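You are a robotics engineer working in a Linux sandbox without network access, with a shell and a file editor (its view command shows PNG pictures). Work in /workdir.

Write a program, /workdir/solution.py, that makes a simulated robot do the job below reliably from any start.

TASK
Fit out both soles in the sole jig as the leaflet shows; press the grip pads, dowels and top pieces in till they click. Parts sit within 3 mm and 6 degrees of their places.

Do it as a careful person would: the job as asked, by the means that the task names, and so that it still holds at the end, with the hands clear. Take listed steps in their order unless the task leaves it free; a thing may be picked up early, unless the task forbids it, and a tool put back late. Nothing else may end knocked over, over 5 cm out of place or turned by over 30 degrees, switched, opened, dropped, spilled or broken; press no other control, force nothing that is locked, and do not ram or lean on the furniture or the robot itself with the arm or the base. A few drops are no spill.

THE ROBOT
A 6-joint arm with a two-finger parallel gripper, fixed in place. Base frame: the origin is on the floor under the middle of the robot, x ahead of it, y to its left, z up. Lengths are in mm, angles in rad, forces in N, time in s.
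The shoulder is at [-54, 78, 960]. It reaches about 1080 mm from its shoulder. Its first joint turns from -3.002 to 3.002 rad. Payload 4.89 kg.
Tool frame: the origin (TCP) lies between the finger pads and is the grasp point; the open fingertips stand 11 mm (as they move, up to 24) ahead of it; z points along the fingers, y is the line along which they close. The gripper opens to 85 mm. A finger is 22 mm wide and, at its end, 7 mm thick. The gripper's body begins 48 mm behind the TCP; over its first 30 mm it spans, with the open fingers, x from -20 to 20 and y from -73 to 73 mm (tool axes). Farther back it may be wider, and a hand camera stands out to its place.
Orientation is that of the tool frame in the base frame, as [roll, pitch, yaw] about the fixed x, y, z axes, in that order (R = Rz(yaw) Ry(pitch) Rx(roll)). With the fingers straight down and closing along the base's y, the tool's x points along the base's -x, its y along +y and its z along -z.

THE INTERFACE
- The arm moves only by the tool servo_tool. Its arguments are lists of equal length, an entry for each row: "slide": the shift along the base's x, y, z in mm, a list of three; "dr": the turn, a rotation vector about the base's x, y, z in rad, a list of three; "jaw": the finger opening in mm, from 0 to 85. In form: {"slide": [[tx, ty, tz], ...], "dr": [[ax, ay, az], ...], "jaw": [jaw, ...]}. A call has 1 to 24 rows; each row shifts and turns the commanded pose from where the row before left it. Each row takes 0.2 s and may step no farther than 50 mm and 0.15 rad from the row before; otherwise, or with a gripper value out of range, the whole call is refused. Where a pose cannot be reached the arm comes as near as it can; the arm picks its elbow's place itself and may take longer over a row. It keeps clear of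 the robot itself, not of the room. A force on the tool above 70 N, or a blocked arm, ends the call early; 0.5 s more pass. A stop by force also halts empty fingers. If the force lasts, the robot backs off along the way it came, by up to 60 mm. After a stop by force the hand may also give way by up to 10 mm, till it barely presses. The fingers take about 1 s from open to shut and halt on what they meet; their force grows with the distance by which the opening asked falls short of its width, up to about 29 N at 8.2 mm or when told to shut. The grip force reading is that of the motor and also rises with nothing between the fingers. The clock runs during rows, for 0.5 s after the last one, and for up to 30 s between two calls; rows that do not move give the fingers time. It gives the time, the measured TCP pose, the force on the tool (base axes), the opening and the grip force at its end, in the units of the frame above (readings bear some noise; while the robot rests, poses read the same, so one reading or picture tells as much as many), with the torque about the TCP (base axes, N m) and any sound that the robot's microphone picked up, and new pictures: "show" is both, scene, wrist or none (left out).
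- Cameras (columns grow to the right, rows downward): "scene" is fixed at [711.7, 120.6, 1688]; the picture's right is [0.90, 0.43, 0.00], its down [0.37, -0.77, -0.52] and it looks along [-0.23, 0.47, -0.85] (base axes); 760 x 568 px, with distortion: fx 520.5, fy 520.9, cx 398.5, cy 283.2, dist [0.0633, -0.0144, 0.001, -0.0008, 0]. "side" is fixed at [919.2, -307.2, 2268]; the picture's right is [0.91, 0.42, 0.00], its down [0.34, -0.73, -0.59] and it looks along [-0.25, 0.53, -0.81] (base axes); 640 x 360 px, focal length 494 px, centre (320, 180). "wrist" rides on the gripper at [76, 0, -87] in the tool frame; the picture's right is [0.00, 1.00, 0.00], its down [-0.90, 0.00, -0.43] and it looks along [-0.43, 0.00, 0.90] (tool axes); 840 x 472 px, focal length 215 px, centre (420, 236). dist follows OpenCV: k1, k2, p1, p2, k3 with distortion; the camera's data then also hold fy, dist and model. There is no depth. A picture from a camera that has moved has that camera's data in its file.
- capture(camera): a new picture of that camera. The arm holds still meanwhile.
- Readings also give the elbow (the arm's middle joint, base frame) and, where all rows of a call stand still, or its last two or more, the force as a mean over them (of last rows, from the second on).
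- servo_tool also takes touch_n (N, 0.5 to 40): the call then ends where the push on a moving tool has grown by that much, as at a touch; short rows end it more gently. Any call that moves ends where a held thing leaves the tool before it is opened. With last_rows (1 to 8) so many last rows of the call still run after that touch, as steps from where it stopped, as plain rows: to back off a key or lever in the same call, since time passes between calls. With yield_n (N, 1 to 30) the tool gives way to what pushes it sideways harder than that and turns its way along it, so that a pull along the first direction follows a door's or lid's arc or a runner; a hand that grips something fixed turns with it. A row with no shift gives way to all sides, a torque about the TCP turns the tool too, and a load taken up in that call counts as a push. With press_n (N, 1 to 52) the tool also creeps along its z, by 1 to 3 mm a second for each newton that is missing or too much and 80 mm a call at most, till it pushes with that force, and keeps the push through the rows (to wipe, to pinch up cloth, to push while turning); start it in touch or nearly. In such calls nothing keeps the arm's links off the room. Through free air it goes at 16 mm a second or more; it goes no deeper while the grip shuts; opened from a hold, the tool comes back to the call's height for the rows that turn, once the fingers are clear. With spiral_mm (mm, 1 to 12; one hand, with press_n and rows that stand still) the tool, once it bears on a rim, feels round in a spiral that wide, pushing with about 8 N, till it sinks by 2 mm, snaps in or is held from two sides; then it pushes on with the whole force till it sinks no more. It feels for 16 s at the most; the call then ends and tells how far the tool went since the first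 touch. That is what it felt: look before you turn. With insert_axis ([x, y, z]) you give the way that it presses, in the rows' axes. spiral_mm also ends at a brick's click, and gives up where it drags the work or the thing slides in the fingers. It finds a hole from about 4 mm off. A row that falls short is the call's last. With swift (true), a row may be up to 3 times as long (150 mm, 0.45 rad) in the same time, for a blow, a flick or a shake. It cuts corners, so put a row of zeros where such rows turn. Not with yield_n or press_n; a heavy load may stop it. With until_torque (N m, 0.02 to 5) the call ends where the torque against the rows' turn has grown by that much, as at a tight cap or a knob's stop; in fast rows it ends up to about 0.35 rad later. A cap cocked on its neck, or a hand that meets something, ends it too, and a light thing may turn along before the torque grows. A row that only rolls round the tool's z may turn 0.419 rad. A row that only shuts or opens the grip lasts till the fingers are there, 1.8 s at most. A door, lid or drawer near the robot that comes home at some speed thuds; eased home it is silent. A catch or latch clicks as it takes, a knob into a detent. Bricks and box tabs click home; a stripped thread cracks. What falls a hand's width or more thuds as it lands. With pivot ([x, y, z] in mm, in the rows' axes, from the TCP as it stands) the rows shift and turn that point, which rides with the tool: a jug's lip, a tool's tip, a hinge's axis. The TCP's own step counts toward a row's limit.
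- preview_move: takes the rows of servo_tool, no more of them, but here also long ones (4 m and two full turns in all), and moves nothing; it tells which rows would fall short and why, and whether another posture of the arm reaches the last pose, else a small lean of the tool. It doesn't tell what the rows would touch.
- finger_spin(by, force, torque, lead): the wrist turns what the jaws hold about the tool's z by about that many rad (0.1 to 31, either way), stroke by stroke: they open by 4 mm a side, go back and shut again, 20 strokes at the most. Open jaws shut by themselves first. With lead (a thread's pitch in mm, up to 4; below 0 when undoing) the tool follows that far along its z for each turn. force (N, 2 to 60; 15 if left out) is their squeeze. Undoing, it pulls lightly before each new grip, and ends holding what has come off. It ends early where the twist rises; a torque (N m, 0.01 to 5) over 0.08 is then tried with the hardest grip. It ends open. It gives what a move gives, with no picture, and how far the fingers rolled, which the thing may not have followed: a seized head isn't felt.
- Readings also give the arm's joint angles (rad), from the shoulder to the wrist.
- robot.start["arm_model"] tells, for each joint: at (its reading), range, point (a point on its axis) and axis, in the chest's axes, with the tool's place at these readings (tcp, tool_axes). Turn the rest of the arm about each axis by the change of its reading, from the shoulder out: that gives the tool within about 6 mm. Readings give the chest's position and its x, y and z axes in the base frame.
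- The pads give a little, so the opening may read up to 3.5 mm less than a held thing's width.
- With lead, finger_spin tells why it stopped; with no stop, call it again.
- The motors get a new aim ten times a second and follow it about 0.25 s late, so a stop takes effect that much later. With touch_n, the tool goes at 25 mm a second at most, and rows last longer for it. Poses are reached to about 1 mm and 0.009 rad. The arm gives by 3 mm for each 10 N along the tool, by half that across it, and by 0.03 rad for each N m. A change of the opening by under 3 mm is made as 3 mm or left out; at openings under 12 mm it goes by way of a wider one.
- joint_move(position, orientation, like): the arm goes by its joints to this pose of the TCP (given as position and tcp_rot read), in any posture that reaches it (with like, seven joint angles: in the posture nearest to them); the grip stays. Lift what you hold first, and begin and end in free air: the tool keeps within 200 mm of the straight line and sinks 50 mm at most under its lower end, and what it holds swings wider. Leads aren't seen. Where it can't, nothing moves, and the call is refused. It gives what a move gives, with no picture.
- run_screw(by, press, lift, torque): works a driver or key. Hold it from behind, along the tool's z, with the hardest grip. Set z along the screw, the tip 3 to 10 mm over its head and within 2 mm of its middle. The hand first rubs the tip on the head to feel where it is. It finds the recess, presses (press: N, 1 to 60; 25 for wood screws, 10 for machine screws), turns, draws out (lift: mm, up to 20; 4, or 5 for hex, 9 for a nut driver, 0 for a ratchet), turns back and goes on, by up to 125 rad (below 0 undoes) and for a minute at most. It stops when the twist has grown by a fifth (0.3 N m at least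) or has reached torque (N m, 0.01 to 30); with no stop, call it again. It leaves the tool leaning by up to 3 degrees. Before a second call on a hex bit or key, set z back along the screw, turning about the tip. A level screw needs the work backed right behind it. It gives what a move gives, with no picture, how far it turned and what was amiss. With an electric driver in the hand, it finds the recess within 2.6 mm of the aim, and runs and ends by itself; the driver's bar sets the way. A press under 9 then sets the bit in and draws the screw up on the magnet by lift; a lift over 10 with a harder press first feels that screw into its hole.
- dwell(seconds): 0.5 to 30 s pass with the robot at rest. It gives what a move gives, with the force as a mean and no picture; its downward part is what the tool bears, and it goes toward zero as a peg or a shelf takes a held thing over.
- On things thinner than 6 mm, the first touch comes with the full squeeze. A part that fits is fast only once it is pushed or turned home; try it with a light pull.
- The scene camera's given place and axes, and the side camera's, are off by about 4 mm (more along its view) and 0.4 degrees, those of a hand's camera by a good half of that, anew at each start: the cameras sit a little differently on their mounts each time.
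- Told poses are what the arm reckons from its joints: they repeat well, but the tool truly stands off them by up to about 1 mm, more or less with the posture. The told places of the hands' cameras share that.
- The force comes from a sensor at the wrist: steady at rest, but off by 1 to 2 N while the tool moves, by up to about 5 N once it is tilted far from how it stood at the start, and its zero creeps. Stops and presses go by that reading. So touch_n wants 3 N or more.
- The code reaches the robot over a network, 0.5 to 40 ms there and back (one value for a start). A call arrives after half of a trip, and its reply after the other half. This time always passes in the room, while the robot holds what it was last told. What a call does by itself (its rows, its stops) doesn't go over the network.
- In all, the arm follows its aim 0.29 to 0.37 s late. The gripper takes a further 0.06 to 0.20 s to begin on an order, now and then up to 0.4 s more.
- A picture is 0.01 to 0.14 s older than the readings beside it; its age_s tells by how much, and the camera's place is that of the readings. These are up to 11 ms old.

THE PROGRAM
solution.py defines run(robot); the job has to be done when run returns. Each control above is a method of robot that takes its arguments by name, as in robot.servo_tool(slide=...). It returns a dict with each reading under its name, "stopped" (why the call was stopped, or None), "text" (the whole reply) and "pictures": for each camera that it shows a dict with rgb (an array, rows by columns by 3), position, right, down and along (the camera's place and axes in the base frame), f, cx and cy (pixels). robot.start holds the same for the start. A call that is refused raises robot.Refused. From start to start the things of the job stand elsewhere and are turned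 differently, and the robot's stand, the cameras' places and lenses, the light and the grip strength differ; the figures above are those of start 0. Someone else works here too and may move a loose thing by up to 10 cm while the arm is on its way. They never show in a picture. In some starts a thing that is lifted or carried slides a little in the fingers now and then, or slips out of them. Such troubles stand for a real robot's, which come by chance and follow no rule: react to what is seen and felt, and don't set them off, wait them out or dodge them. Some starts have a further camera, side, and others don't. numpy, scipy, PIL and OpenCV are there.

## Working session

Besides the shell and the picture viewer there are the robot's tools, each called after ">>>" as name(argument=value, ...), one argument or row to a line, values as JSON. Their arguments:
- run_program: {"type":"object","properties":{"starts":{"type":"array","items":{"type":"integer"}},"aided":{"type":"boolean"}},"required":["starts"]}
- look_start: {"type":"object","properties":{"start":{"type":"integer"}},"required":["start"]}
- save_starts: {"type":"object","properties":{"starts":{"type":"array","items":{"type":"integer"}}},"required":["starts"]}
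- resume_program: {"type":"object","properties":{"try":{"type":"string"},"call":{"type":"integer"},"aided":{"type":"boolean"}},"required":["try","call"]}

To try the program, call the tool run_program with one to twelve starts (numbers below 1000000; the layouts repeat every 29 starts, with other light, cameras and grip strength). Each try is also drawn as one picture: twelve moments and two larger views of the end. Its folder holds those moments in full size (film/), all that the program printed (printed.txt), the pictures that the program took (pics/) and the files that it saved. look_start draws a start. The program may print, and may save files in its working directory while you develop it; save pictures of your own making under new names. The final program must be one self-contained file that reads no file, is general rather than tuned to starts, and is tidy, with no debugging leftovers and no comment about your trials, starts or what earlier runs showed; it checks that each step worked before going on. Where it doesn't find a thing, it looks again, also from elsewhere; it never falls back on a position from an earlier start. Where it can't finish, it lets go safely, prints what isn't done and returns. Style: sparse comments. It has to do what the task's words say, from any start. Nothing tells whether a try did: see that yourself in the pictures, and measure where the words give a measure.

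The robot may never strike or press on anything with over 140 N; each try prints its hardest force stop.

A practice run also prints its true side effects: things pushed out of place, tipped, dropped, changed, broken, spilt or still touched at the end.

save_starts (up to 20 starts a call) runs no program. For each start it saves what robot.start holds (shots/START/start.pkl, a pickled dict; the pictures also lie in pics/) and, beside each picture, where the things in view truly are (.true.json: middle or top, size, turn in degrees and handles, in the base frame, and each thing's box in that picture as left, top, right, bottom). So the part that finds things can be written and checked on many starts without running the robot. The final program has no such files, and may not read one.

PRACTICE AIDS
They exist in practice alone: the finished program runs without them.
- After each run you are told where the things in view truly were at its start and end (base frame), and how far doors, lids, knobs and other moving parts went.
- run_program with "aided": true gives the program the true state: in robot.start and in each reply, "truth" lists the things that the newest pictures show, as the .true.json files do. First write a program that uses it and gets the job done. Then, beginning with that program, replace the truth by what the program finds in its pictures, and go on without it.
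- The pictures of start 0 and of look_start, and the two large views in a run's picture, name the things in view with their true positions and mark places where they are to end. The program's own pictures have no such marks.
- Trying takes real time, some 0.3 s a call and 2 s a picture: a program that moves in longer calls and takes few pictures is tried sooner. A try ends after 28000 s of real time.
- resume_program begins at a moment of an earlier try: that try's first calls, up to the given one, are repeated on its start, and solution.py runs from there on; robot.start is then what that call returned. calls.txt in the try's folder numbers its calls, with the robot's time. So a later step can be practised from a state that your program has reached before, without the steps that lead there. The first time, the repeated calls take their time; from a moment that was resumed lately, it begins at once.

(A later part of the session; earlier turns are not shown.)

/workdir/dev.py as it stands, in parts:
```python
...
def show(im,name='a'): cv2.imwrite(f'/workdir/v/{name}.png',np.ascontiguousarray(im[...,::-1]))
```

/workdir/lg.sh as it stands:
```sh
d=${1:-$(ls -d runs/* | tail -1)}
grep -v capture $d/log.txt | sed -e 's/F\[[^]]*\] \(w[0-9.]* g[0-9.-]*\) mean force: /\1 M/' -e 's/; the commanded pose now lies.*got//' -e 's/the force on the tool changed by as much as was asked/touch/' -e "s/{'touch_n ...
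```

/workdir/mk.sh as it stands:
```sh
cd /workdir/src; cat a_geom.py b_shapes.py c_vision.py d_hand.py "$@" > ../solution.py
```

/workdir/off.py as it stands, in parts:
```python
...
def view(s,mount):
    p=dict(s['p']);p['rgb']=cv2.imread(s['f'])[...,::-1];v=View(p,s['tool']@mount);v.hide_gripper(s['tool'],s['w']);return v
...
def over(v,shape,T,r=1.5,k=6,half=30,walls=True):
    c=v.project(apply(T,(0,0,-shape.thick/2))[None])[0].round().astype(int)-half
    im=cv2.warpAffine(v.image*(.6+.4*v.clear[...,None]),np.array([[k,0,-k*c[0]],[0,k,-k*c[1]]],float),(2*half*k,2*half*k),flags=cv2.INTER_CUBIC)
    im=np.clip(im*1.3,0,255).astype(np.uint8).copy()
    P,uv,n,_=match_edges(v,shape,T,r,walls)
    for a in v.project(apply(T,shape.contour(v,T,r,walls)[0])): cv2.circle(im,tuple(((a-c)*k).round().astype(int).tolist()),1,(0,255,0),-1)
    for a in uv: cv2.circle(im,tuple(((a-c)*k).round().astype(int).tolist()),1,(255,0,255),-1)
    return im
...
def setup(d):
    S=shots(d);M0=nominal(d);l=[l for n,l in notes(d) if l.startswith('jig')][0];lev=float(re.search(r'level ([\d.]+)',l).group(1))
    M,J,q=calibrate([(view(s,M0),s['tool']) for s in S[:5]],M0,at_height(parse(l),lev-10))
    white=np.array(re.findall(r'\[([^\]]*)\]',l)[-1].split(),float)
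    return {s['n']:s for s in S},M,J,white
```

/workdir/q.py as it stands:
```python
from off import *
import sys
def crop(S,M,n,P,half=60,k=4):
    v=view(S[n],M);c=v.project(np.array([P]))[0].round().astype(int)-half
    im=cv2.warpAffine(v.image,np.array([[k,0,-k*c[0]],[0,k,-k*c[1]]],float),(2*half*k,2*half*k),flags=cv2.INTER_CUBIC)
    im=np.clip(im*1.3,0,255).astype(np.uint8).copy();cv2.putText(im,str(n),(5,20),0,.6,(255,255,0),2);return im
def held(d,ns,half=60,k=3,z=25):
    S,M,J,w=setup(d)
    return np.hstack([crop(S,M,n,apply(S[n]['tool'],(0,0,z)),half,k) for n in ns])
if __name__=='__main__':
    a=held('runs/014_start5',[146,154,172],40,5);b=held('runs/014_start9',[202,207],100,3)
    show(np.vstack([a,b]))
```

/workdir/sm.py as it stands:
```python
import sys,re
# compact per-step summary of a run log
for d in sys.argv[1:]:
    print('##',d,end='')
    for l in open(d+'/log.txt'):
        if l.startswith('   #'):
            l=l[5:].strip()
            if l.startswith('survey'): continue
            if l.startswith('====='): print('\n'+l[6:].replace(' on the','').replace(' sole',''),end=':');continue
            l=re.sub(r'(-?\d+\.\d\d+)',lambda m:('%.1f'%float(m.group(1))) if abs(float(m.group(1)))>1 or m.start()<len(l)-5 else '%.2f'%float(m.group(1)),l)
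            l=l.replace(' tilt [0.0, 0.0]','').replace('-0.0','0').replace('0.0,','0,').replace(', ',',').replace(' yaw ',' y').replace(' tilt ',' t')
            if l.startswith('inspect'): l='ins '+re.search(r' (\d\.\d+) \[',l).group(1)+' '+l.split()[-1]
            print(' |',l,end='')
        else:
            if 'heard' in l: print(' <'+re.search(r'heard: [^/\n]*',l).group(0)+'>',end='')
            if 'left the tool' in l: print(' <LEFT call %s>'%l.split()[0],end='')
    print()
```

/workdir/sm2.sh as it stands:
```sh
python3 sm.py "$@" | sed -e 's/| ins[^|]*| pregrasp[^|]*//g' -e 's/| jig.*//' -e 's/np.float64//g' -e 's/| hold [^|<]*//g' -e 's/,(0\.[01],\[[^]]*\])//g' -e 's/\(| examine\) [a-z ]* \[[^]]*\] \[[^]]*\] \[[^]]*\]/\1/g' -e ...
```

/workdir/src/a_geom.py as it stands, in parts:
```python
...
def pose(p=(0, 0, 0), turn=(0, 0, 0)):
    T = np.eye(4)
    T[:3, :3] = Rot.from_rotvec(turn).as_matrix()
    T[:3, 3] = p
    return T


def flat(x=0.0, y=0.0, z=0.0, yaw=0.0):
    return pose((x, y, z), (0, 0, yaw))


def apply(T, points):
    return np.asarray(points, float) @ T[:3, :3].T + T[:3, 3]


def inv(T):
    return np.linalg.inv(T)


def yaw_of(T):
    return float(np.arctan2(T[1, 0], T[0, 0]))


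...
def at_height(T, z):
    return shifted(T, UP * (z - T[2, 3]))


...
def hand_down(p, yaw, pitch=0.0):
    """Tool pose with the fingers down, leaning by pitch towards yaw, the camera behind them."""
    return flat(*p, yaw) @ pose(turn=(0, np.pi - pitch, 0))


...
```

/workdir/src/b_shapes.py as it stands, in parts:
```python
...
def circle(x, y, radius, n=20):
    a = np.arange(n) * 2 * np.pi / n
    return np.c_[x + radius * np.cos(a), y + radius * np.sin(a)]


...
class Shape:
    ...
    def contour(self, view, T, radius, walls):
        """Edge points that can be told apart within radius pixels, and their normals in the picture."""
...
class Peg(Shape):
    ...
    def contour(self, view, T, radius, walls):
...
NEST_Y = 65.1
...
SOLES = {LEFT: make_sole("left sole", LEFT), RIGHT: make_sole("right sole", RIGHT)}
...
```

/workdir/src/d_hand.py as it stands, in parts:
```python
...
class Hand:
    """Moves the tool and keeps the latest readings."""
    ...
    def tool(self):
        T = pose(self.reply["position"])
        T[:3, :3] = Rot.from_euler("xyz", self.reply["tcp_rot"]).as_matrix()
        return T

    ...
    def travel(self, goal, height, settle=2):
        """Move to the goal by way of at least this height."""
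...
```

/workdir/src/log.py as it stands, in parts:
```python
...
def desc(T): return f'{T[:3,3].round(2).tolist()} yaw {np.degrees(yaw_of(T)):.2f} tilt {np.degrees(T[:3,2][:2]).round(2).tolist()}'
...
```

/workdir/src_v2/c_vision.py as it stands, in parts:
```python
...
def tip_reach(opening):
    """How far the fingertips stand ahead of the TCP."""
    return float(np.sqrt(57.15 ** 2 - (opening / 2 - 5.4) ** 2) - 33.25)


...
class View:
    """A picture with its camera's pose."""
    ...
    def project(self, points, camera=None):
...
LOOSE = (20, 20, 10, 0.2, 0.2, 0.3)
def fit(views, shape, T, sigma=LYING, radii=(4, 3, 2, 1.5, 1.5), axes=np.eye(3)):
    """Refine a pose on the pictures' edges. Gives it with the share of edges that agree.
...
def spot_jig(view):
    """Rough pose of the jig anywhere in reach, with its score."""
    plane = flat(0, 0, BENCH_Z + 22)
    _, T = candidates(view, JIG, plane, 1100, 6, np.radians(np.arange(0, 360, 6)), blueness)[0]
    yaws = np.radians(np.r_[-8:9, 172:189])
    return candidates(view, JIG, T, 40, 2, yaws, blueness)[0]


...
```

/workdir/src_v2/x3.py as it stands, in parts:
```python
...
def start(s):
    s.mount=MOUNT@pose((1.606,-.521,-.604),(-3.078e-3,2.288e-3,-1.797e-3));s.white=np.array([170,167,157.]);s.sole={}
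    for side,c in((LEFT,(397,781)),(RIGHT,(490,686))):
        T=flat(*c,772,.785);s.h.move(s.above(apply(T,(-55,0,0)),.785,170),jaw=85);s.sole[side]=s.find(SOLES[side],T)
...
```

```bash
cd /workdir; sh sm2.sh runs/026_start23 | grep '!!' | sed -e 's/| hunt [^|]*//g' -e 's/| check 0 [^|]*//g' -e 's/| ins [^|]*//g' -e 's/| underside [^|]*//g' | cut -c1-1100;  sh lg.sh runs/026_start23 | grep -m2 -B2 'fell short' | cut -c1-350; sh lg.sh runs/026_start23 | grep -B6 -A4 'askew' | cut -c1-150
```

```text
right: | plan ((0.8),'[-39.5,0,6.7] y180 t[27.5,0]',53,16,'fit') | pregrasp [-0.2,-0.2,0] y-0.1 0.97 | held [2.2,0.9,1.2] y0.2 t[0,0.1] 0.19 | loose [-10,-3.3,-9.5] y-3.2 t[23.4,0.3] 0.57 | !! it lies askew in the fingers | check 0.9 [0.3,0,-0.3] y-0.1 0.98 | check 0.8 [0.5,0,-0.3] y-0.1 0.97
grip pad left: | plan ((3),'[0,0,7.2] y90',80,5,'move') | !! it has to be laid in the open first | examine y75.5 t[0.2,-1.4] 0.9 in jig [-183.8 -0.1 -10.3 ] TRUE [-183,0,-16] t0 | plan ((3.1),'[0,0,15.4] y-180',50,16,'move') | !! it has to be laid in the open first | examine y166.2 t[0.5,2.3] 1 in jig [-183.9 -0.1 -10.2 ] TRUE [-184,1,-16] t0 | plan ((1.4),'[11.5,0,13.7] y-180 t[-51.8,0]',50,16,'flip') | !! the arm fell short | examine y165.9 t[0.1,-0.2] 1 in jig [-184.1 -0.1 -10.6] TRUE [-184,1,-16] t0 | plan ((2.9),'[11.5,0,13.7] y-180 t[-51.8,0]',50,16,'flip') | !! the arm fell short | examine y166 t[-0.2,0] 1 in jig [-184.2 -0.1 -10.5] TRUE [-184,1,-16] t0 | plan ((4.4),'[11.5,0,13.7] y-180 t[-51.8,0]',50,16,'flip') | !! the arm fell short | examine y165.9 t[0.7,-0.7] 1 in jig [-184 -0.3 -10.5 ] TRUE [-184,1,-16] t0 | plan ((5.9),'[11.5,0,13.7] y180 t[-51.8,0]',50,16,'flip') | !! the arm fell short | examine y165.9 t[-0.2,-0.6] 1 in jig [-184.2 -0.1 -10.6] TRUE [-184,1,-16] t0 | plan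 ((7.4),'[11.5,0,13.7] y-180 t[-51.8,0]',50,16,'flip') | !! the arm fell short | examine y166.1 t[
   # plan (np.float64(1.39), '[11.48, 0.0, 13.67] yaw -180.00 tilt [-51.82, 0.0]', 50, 16, 'flip')
90 t145.5 21r [-64.3, 16.8, -63.1] j66.0  -> [304.4, 607.5, 865.8] F[1.2, -3.0, 3.3] w66.0 g0.1 out of reach, approached as far as the arm can: row 17 (row 17: the arm would meet the robot's body; short by 2.0 mm and 0.087 rad)
   # TROUBLE the arm fell short
--
   # plan (np.float64(2.88), '[11.48, 0.0, 13.67] yaw -180.00 tilt [-51.82, -0.0]', 50, 16, 'flip')
104 t166.0 21r [-62.6, 15.1, -63.0] j66.0  -> [304.2, 604.2, 865.0] F[1.0, -2.9, 3.1] w66.0 g0.0 out of reach, approached as far as the arm can: row 17 (row 17: the arm would meet the robot's body; short by 2.0 mm and 0.087 rad)
   # TROUBLE the arm fell short
39 t58.1 1r [0.0, 0.0, 0.0] j69.0  -> [102.5, 970.0, 778.6] w67.6 g0.0 M[0.59, -1.25, 2.42]
40 t60.3 2r [0.0, 0.0, 0.0] j0.0  -> [102.5, 969.9, 778.9] w54.0 g32.3 M[0.51, -1.46, 2.48]
   # hold [ 0.7   0.34 -0.17]
41 t63.7 14r [358.4, -311.2, 40.0] j0.0  -> [461.5, 659.3, 818.1] w54.0 g32.5 M[0.42, -1.41, 0.16]
   # held [2.18, 0.88, 1.2] yaw 0.17 tilt [0.0, 0.1] 0.19
   # loose [-10.02, -3.31, -9.49] yaw -3.24 tilt [23.44, 0.29] 0.57
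   # TROUBLE it lies askew in the fingers
43 t67.7 20r [0.0, 0.0, -65.7] j0.0 T4} -> [461.6, 658.9, 778.9] F[0.2, -1.8, 2.9] w54.0 g31.8 stopped in row 14: touch
44 t68.9 2r [0.0, 0.0, 0.0] j62.0  -> [461.7, 659.0, 778.8] w62.0 g0.1 M[0.56, -1.61, 1.84]
45 t69.7 1r [-8.6, -8.5, 21.9] j62.0  -> [452.6, 650.2, 800.9] F[0.6, -1.0, 1.1] w62.0 g0.0 
46 t71.9 8r [52.9, 51.6, 49.5] j62.0  -> [505.7, 701.8, 850.3] w62.0 g0.2 M[-0.41, -0.65, 0.15]
```

```bash
cd /workdir; cat > src/x4.py <<'E'
def run(robot):
    hand=Hand(robot)
    s,jig=spot_jig(View(robot.start['pictures']['scene']));jig=at_height(jig,762)
    if np.cos(yaw_of(jig)-.785)<0: jig=jig@flat(yaw=np.pi)
    hand.jaw=66;hand.travel(jig@hand_down((-184,0,90),0),900)
    def ok(h,p,z):
        rows=[];last=hand.tool
        for g in (jig@hand_down((-184,0,60),h*.5),jig@hand_down((-184,0,60),h),jig@hand_down((-184,0,60),h,p),jig@hand_down((-184,0,z),h,p)):
            rows.append(np.r_[g[:3,3]-last[:3,3],Rot.from_matrix(g[:3,:3]@last[:3,:3].T).as_rotvec()]);last=g
        rows=np.array(rows);r=robot.preview_move(slide=rows[:,:3].tolist(),dr=rows[:,3:].tolist(),jaw=[66.]*4)
        t=r['text'];open('pv.txt','a').write(f'{h:.2f} {p} '+t[:300].replace('\n',' / ')+'\n')
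        return 'B' if 'body' in t else 'J' if 'joint' in t and 'its end' in t else 'x' if 'short by' in t else '.'
    for p in (-1.0,-1.13,-1.25,.8,1.0): print(p,' '.join(f'{h}{ok(np.radians(h),p,-5 if p<0 else 12)}' for h in (-135,-120,-105,-90,-60,60,90,105,120,135)))
E
sh mk.sh x4.py; python3 - <<'E'
from q import *
S,M,J,w=setup('runs/026_start23');v=view(S[42],M)
T=at_height(J@flat(0,-NEST_Y),J[2,3]+10+33)
im=np.clip(v.image*1.2,0,255).astype(np.uint8).copy()
hold=inv(flat(-30)@hand_down((0,0,11*np.sin(.5)-16),0,.5)@flat(z=-tip_reach(53)));T=S[42]['tool']@hold
for a in v.project(apply(T,SOLES[-1].contour(v,T,1.5,True)[0])): cv2.circle(im,tuple(a.round().astype(int).tolist()),1,(0,255,0),-1)
show(im)
E
```

```text
(no output)
```

>>> run_program(
  starts=[23,20],
)

```text
start 23: the program ran to its end; ended at 4 s after 51 calls; force stops 0; side effects: none; picture: runs/027_start23/film.png
truly, at the start (base frame, mm): left sole middle [198.0, 888.0, 767.0], turned 31.0 degrees; dark heel lift middle [617.0, 497.0, 763.0], turned 42.0 degrees; pale heel lift middle [494.0, 510.0, 763.0], turned 42.0 degrees; tan heel lift middle [677.0, 552.0, 763.0], turned 42.0 degrees; right sole middle [138.0, 989.0, 767.0], turned 31.0 degrees; dark heel lift middle [615.0, 620.0, 763.0], turned 42.0 degrees; pale heel lift middle [679.0, 429.0, 763.0], turned 42.0 degrees; tan heel lift middle [556.0, 442.0, 763.0], turned 42.0 degrees; heel dowel middle [712.0, 486.0, 763.0], turned -48.0 degrees; heel dowel middle [740.0, 512.0, 763.0], turned -48.0 degrees; rubber top piece middle [618.0, 374.0, 764.0], turned 42.0 degrees; grip pad middle [698.0, 654.0, 760.0], turned -48.0 degrees; heel dowel middle [738.0, 458.0, 763.0], turned -48.0 degrees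; heel dowel middle [766.0, 483.0, 763.0], turned -48.0 degrees; rubber top piece middle [554.0, 565.0, 764.0], turned 42.0 degrees; grip pad middle [780.0, 565.0, 760.0], turned -48.0 degrees
truly, at the end (base frame, mm): left sole middle [198.0, 888.0, 767.0], turned 31.0 degrees; dark heel lift middle [617.0, 497.0, 763.0], turned 42.0 degrees; pale heel lift middle [494.0, 510.0, 763.0], turned 42.0 degrees; tan heel lift middle [677.0, 552.0, 763.0], turned 42.0 degrees; right sole middle [138.0, 989.0, 767.0], turned 31.0 degrees; dark heel lift middle [615.0, 620.0, 763.0], turned 42.0 degrees; pale heel lift middle [679.0, 429.0, 763.0], turned 42.0 degrees; tan heel lift middle [556.0, 442.0, 763.0], turned 42.0 degrees; heel dowel middle [712.0, 486.0, 763.0], turned -48.0 degrees; heel dowel middle [740.0, 512.0, 763.0], turned -48.0 degrees; rubber top piece middle [618.0, 374.0, 764.0], turned 42.0 degrees; grip pad middle [698.0, 654.0, 760.0], turned -48.0 degrees; heel dowel middle [738.0, 458.0, 763.0], turned -48.0 degrees; heel dowel middle [766.0, 483.0, 763.0], turned -48.0 degrees; rubber top piece middle [554.0, 565.0, 764.0], turned 42.0 degrees; grip pad middle [780.0, 565.0, 760.0], turned -48.0 degrees
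-1.0 -135. -120. -105. -90. -60. 60. 90. 105. 120. 135.
-1.13 -135. -120. -105. -90. -60. 60. 90. 105. 120B 135.
-1.25 -135. -120. -105. -90. -60. 60. 90. 105. 120B 135B
0.8 -135. -120. -105. -90. -60. 60. 90. 105. 120. 135.
1.0 -135. -120. -105. -90. -60. 60. 90. 105. 120. 135.

start 20: the program ran to its end; ended at 5 s after 51 calls; force stops 0; side effects: none; picture: runs/027_start20/film.png
truly, at the start (base frame, mm): left sole middle [115.0, 743.0, 767.0], turned 43.0 degrees; dark heel lift middle [487.0, 363.0, 763.0], turned 39.0 degrees; pale heel lift middle [365.0, 384.0, 763.0], turned 39.0 degrees; tan heel lift middle [551.0, 415.0, 763.0], turned 39.0 degrees; right sole middle [36.0, 830.0, 767.0], turned 43.0 degrees; dark heel lift middle [493.0, 486.0, 763.0], turned 39.0 degrees; pale heel lift middle [545.0, 291.0, 763.0], turned 39.0 degrees; tan heel lift middle [423.0, 312.0, 763.0], turned 39.0 degrees; heel dowel middle [582.0, 346.0, 763.0], turned -51.0 degrees; heel dowel middle [611.0, 370.0, 763.0], turned -51.0 degrees; rubber top piece middle [481.0, 240.0, 764.0], turned 39.0 degrees; grip pad middle [579.0, 514.0, 760.0], turned -51.0 degrees; heel dowel middle [606.0, 316.0, 763.0], turned -51.0 degrees; heel dowel middle [635.0, 340.0, 763.0], turned -51.0 degrees; rubber top piece middle [429.0, 435.0, 764.0], turned 39.0 degrees; grip pad middle [654.0, 420.0, 760.0], turned -51.0 degrees
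truly, at the end (base frame, mm): left sole middle [115.0, 743.0, 767.0], turned 43.0 degrees; dark heel lift middle [487.0, 363.0, 763.0], turned 39.0 degrees; pale heel lift middle [365.0, 384.0, 763.0], turned 39.0 degrees; tan heel lift middle [551.0, 415.0, 763.0], turned 39.0 degrees; right sole middle [36.0, 830.0, 767.0], turned 43.0 degrees; dark heel lift middle [493.0, 486.0, 763.0], turned 39.0 degrees; pale heel lift middle [545.0, 291.0, 763.0], turned 39.0 degrees; tan heel lift middle [423.0, 312.0, 763.0], turned 39.0 degrees; heel dowel middle [582.0, 346.0, 763.0], turned -51.0 degrees; heel dowel middle [611.0, 370.0, 763.0], turned -51.0 degrees; rubber top piece middle [481.0, 240.0, 764.0], turned 39.0 degrees; grip pad middle [579.0, 514.0, 760.0], turned -51.0 degrees; heel dowel middle [606.0, 316.0, 763.0], turned -51.0 degrees; heel dowel middle [635.0, 340.0, 763.0], turned -51.0 degrees; rubber top piece middle [429.0, 435.0, 764.0], turned 39.0 degrees; grip pad middle [654.0, 420.0, 760.0], turned -51.0 degrees
-1.0 -135. -120. -105. -90. -60. 60. 90. 105. 120. 135.
-1.13 -135. -120. -105. -90. -60. 60. 90. 105. 120. 135B
-1.25 -135. -120. -105. -90. -60. 60. 90. 105. 120. 135B
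0.8 -135. -120. -105. -90. -60. 60. 90. 105. 120. 135.
1.0 -135. -120. -105. -90. -60. 60. 90. 105. 120. 135.
```

View /workdir/v/a.png

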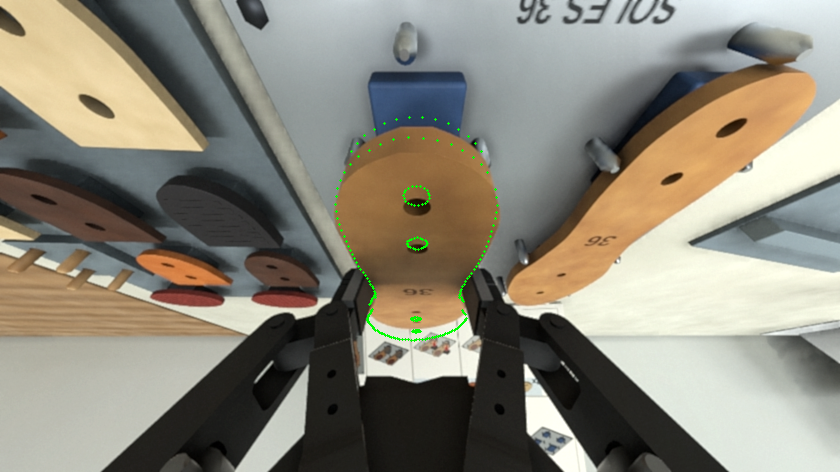

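```bash
cd /workdir; cat > h1.py <<'E'
from q import *
import itertools
S,M,J,w=setup('runs/026_start23');v=view(S[42],M);tool=S[42]['tool']
hold=inv(flat(-30)@hand_down((0,0,11*np.sin(.5)-16),0,.5)@flat(z=-tip_reach(53)));E=tool@hold
tips=tool@flat(z=tip_reach(54)-2);sh=SOLES[-1]
res=[]
for a in np.arange(-.16,.17,.04):
  for d in (0,4,-4,8,-8):
    G=tips@pose((d,0,0),(0,a,0))@inv(tips)@E
    T,s=fit([v],sh,G,LOOSE if 0 else (20,20,10,.2,.2,.3),(8,6,4,3,2,1.5,1.5));res.append((s,round(a,2),d,desc(inv(E)@T),T))
res.sort(key=lambda r:-r[0])
for r in res[:14]: print(round(r[0],2),*r[1:4])
T=res[0][4];im=np.clip(v.image*1.2,0,255).astype(np.uint8).copy()
show(over(v,sh,T@flat(-45),k=3,half=130) if 0 else over(v,sh,T,k=3,half=190)[:700,150:1000])
E
python3 h1.py
```

```text
0.91 0.12 0 [0.23, 0.19, -3.25] yaw 0.03 tilt [4.07, -0.02]
0.91 0.12 4 [0.23, 0.19, -3.25] yaw 0.03 tilt [4.07, -0.02]
0.9 0.04 0 [0.24, 0.19, -3.26] yaw 0.03 tilt [4.07, -0.02]
0.9 0.04 -4 [0.24, 0.2, -3.25] yaw 0.03 tilt [4.07, -0.01]
0.9 0.08 0 [0.24, 0.19, -3.26] yaw 0.03 tilt [4.07, -0.02]
0.9 0.08 4 [0.24, 0.2, -3.26] yaw 0.03 tilt [4.07, -0.02]
0.49 0.08 -4 [6.2, 0.28, -3.89] yaw 0.04 tilt [4.42, 0.19]
0.48 0.04 4 [-5.13, 0.83, -2.85] yaw 0.45 tilt [3.69, 0.6]
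0.46 0.16 4 [-0.96, -1.3, -7.73] yaw -0.83 tilt [6.97, -0.13]
0.45 0.0 8 [-9.63, 0.82, -2.41] yaw 0.59 tilt [3.44, 0.53]
0.45 0.04 8 [-9.63, 0.89, -2.41] yaw 0.62 tilt [3.44, 0.62]
0.45 0.08 8 [-5.46, 0.64, -2.83] yaw 0.39 tilt [3.67, 0.36]
0.45 0.12 -4 [6.74, -0.02, -3.95] yaw -0.09 tilt [4.45, -0.16]
0.38 0.0 -4 [0.57, 0.35, 0.15] yaw 0.10 tilt [1.99, 0.32]
```

```bash
cd /workdir; ls; wc -l src/*.py; cat mk.sh inj.sh; cat src/a_geom.py src/b_shapes.py
```

```text
an.py
ba.py
blocks.npy
col.py
cs.py
dev.py
ed.py
fk.py
h1.py
he_cam.npy
he_tcp.npy
inj.sh
lg.sh
mk.sh
mont.py
mv.py
off.py
pics
q.py
q2.py
runs
sh2.py
sh3.py
sh4.py
sh5.py
shapes.py
shots
sm.py
sm2.sh
sole.npy
solution.py
src
src_v2
st.py
start0
t1.py
tr.py
tt.py
v
  102 src/a_geom.py
  149 src/b_shapes.py
  250 src/c_vision.py
  137 src/d_hand.py
  728 src/e_job.py
   50 src/log.py
   34 src/x1.py
    8 src/x2.py
   47 src/x3.py
   13 src/x4.py
   28 src/x_base.py
 1546 total
cd /workdir/src; cat a_geom.py b_shapes.py c_vision.py d_hand.py "$@" > ../solution.py
cd /workdir; sh mk.sh log.py e_job.py; sed -i "s/^DROP={}/DROP=$1/" solution.py
"""Fit out two shoe soles in the sole jig: soles, grip pads, dowels, three heel lifts, top pieces.

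Poses are 4x4 matrices in the base frame (mm). A part's frame lies in the middle of its
top face, x towards the toe. The jig's frame lies on top of its blue rests.
"""
import collections
import contextlib
import copy
import functools
import itertools

import cv2
import numpy as np
from scipy.interpolate import PchipInterpolator
from scipy.spatial.transform import Rotation as Rot

UP = np.array([0.0, 0.0, 1.0])


class Trouble(Exception):
    """A step did not work and may be tried again."""


class Awkward(Trouble):
    """The part in the fingers has to be laid in the open, with the hand so turned and leant, and taken anew."""

    def __init__(self, reason, turn=0.0, pitch=0.0):
        super().__init__(reason)
        self.turn, self.pitch = turn, pitch


class GiveUp(Exception):
    """The job cannot be finished."""


# ---------------------------------------------------------------- geometry

def pose(p=(0, 0, 0), turn=(0, 0, 0)):
    T = np.eye(4)
    T[:3, :3] = Rot.from_rotvec(turn).as_matrix()
    T[:3, 3] = p
    return T


def flat(x=0.0, y=0.0, z=0.0, yaw=0.0):
    return pose((x, y, z), (0, 0, yaw))


def apply(T, points):
    return np.asarray(points, float) @ T[:3, :3].T + T[:3, 3]


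def inv(T):
    return np.linalg.inv(T)


def yaw_of(T):
    return float(np.arctan2(T[1, 0], T[0, 0]))


def tilt_of(T):
    return float(np.arccos(np.clip(T[2, 2], -1, 1)))


def shifted(T, d):
    return pose(d) @ T


def at_height(T, z):
    return shifted(T, UP * (z - T[2, 3]))


def unit(v):
    return v / np.maximum(np.linalg.norm(v, axis=-1, keepdims=True), 1e-9)


def hand_down(p, yaw, pitch=0.0):
    """Tool pose with the fingers down, leaning by pitch towards yaw, the camera behind them."""
    return flat(*p, yaw) @ pose(turn=(0, np.pi - pitch, 0))


def heading(tool):
    return float(np.arctan2(-tool[0, 1], tool[1, 1]))


def robust_solve(residuals, sigma, scale=0.35):
    """Gauss-Newton with Cauchy weights; sigma is each unknown's prior spread (0: fixed)."""
    sigma = np.asarray(sigma, float)
    free = np.flatnonzero(sigma)
    x = np.zeros(len(sigma))
    r0 = residuals(x)
    steps = np.eye(len(sigma))[free] * 1e-4
    J = np.stack([(residuals(s) - r0) / 1e-4 for s in steps], axis=1)
    r = r0
    for width in (6, 4, 2, 1.5, 1, 1, 1, 1):
        w = 1 / (1 + (r / (scale * width)) ** 2)
        H = (J.T * w) @ J + np.diag(1 / sigma[free] ** 2)
        x[free] = -np.linalg.solve(H, (J.T * w) @ r0)
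        r = r0 + J @ x[free]
    return x, r


# ---------------------------------------------------------------- the parts

def circle(x, y, radius, n=20):
    a = np.arange(n) * 2 * np.pi / n
    return np.c_[x + radius * np.cos(a), y + radius * np.sin(a)]


def box(x, y, length, width):
    return np.array([(-1, -1), (1, -1), (1, 1), (-1, 1)]) * (length / 2, width / 2) + (x, y)


def sole_outline(side):
    x = [-122.5, -122, -120, -115, -110, -100, -90, -80, -70, -60, -50, -40, -30, -20, -10, 0,
         10, 20, 30, 40, 50, 60, 70, 80, 90, 100, 110, 115, 120, 122, 122.8]
    width = [0, 9.5, 20.2, 34.6, 42.7, 51.8, 55.4, 56.6, 57.1, 56.5, 54.7, 52.5, 51.4, 52.4, 56.3,
             61.1, 66.6, 73.5, 79.7, 82.4, 81.7, 79.9, 77.6, 72.3, 64.6, 55, 41.7, 32.5, 19.1, 10, 0]
    s = 0.15 - 122.65 * np.cos(np.linspace(0, np.pi, 90))
    half = PchipInterpolator(x, width)(s) / 2
    swing = side * np.interp(s, [-50, -10, 10, 30, 50, 70, 90, 123], [0, 0.15, 0.42, 0.9, 1.7, 2.85, 4.3, 7.15])
    return np.vstack([np.c_[s, swing - half], np.c_[s, swing + half][-2:0:-1]])


def heel_outline(inset):
    half = np.array([(32, 28.25), (20, 28.4), (6.5, 27.9), (0.5, 27.6), (-4.4, 27.2), (-9.1, 26.15),
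                     (-13.6, 24.35), (-17.8, 22.25), (-21.8, 19.8), (-25.2, 16.6), (-28, 12.9),
                     (-30.2, 8.9), (-31.7, 4.6), (-32, 0)]) * (1 - inset / 32, 1 - inset / 28.4)
    return np.vstack([half, half[-2::-1] * (1, -1)])


def edge_points(polygon, spacing):
    """Points along a counter-clockwise polygon, and their outward normals."""
    sides = np.roll(polygon, -1, axis=0) - polygon
    ends = np.cumsum(np.linalg.norm(sides, axis=1))
    n = int(ends[-1] / spacing)
    s = (np.arange(n) + 0.5) * ends[-1] / n
    i = np.searchsorted(ends, s)
    along = unit(sides[i])
    points = polygon[i] + sides[i] - along * (ends[i] - s)[:, None]
    return points, np.c_[along[:, 1], -along[:, 0]]


RGB, HUE = np.eye(3), np.array([[1.0], [0.0], [-1.0]])


class Shape:
    """A flat part. Its colour is log(red/green), log(blue/green) and log brightness against the bench."""

    channels = RGB

    def __init__(self, name, outlines, thick, colour, holes=(), spacing=2.5, bevel=0.0):
        self.name, self.outlines, self.thick, self.bevel = name, outlines, thick, bevel
        self.colour, self.holes = np.array(colour), [circle(*h) for h in holes]
        rims = [edge_points(o, spacing) for o in outlines]
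        bores = [edge_points(h, 1.2) for h in self.holes]
        points = np.vstack([p for p, _ in rims + bores])
        normals = np.vstack([n for _, n in rims] + [-n for _, n in bores])
        self.points = np.c_[points, np.zeros(len(points))]
        self.normals = np.c_[normals, np.zeros(len(points))]
        self.on_rim = np.arange(len(points)) < sum(len(p) for p, _ in rims)
        self.radius = np.linalg.norm(points, axis=1).max()

    def squeezed(self, axis, width):
        """The shape as it is when rubber is pinched to this width along its x (0) or y (1)."""
        scale = np.ones(2)
        scale[axis] = min(1.0, width / np.ptp(self.outlines[0][:, axis]))
        return Shape(self.name, [self.outlines[0] * scale], self.thick, self.colour, bevel=self.bevel)

    def turned_over(self, T):
        return T @ pose((0, 0, -self.thick), (np.pi, 0, 0))

    def breadth(self, turn, x):
        """Middle and width of what fingers close on, at x along a line so turned from the part's own."""
        along, across = (self.points @ flat(yaw=turn)[:3, :3])[:, :2].T
        across = across[abs(along - x) < 11]
        return (across.min() + across.max()) / 2, round(np.ptp(across))

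    def corners(self):
        top = self.points[self.on_rim]
        return np.vstack([top, top - UP * self.thick])

    def contour(self, view, T, radius, walls):
        """Edge points that can be told apart within radius pixels, and their normals in the picture."""
        normals = self.normals @ T[:3, :3].T
        top = apply(T, self.points)
        uv = view.project(top)
        n = unit(view.project(top + 0.2 * np.cross(T[:3, 2], normals)) - uv)[:, ::-1] * (1, -1)
        wall = abs(((view.project(top - T[:3, 2] * self.thick) - uv) * n).sum(axis=1))
        ray = top - view.camera[:3, 3]
        slant = np.arctan2((ray * normals).sum(axis=1), -ray @ T[:3, 2])[:, None]
        facing = self.on_rim & (slant[:, 0] < 0)
        inset = self.bevel * self.on_rim[:, None] * (self.normals * (1 - np.cos(slant)) + UP * (1 - abs(np.sin(slant))))
        wide = facing & (wall > 3.5) & walls
        use_top = ~facing | (wall < 0.5) | (wide & (radius < 0.6 * wall))
        use_foot = wide | (facing & (radius > 2.5) & walls)
        return (np.vstack([(self.points - inset)[use_top], self.points[use_foot] - UP * self.thick]),
                np.vstack([n[use_top], n[use_foot]]))


class Peg(Shape):
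    """A chamfered dowel, of which length stands out of its hole."""

    def __init__(self, length, channels):
        super().__init__("dowel", [circle(0, 0, 4)], length, (0.27, -0.36, -0.3), spacing=1.0)
        self.channels = channels
        rings = [(2.5, 0), (4, -1.5), (4, -min(length, 27.5))] + [(2.5, -29)] * (length == 29)
        self.skin = np.vstack([np.c_[circle(0, 0, r, 48), np.full(48, z)] for r, z in rings])

    def contour(self, view, T, radius, walls):
        uv = view.project(apply(T, self.skin))
        hull = cv2.convexHull(uv.astype(np.float32), returnPoints=False)[:, 0]
        ends = np.r_[hull, hull[:1]]
        way = np.r_[0, np.cumsum(np.linalg.norm(np.diff(uv[ends], axis=0), axis=1))]
        s = np.arange(0.3, way[-1], 0.7)
        i = np.searchsorted(way, s) - 1
        points = np.stack([np.interp(s, way, c) for c in self.skin[ends].T], axis=1)
        return points, unit(uv[ends[i + 1]] - uv[ends[i]])[:, ::-1] * (1, -1)


HEEL_X, DOWEL_X = -90.5, (-77.5, -103.5)
PAD_X, PAD_Y = 55.7, 2.0
NEST_Y = 65.1
LEFT, RIGHT = 1, -1


def make_sole(name, side):
    holes = [(x, 0, 4.05) for x in DOWEL_X] + [(PAD_X + d, side * PAD_Y, 3.8) for d in (-22, 22)]
    return Shape(name, [sole_outline(side)], 10, (0.3, -0.37, -0.45), holes, 3.5)


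def make_lift(name, inset, colour):
    return Shape(name, [heel_outline(inset)], 6, colour, [(-13, 0, 4.6), (13, 0, 4.6)])


SOLES = {LEFT: make_sole("left sole", LEFT), RIGHT: make_sole("right sole", RIGHT)}
PAD = Shape("grip pad", [circle(0, 0, 1, 64) * (40, 25)], 6, (0.71, -0.05, -0.95), bevel=0.7)
DOWEL, RACKED_DOWEL, HELD_DOWEL = Peg(29, HUE), Peg(21, HUE), Peg(29, RGB)
LYING_DOWEL = Shape("dowel", [box(0, 0, 28, 7)], 8, (0.24, -0.3, -0.5))
END_OF_LYING = pose((14.5, 0, -4), (0, np.pi / 2, 0))
DARK = make_lift("dark lift", 0, (0.26, -0.07, -1.1))
PALE = make_lift("pale lift", 0.45, (0.11, -0.19, -0.15))
TAN = make_lift("tan lift", 0.85, (0.48, -0.46, -0.55))
TOP = Shape("top piece", [heel_outline(1.15)], 9, (0.02, 0.05, -1.4))
JIG = Shape("jig", [box(x, side * y, length, width) for side in (LEFT, RIGHT)
                    for x, y, length, width in ((-87, NEST_Y, 59, 39.8), (55.4, 69.4, 75.2, 46))],
            14, (-0.4, 0.5, -0.8), spacing=4, bevel=2)

NEST_PINS = [(-128, 0), (-82, 33.3), (-82, -33.3), (13, 39.5), (13, -39.5), (90, 41.5), (90, -33)]
BENCH_Z = 740.0
```

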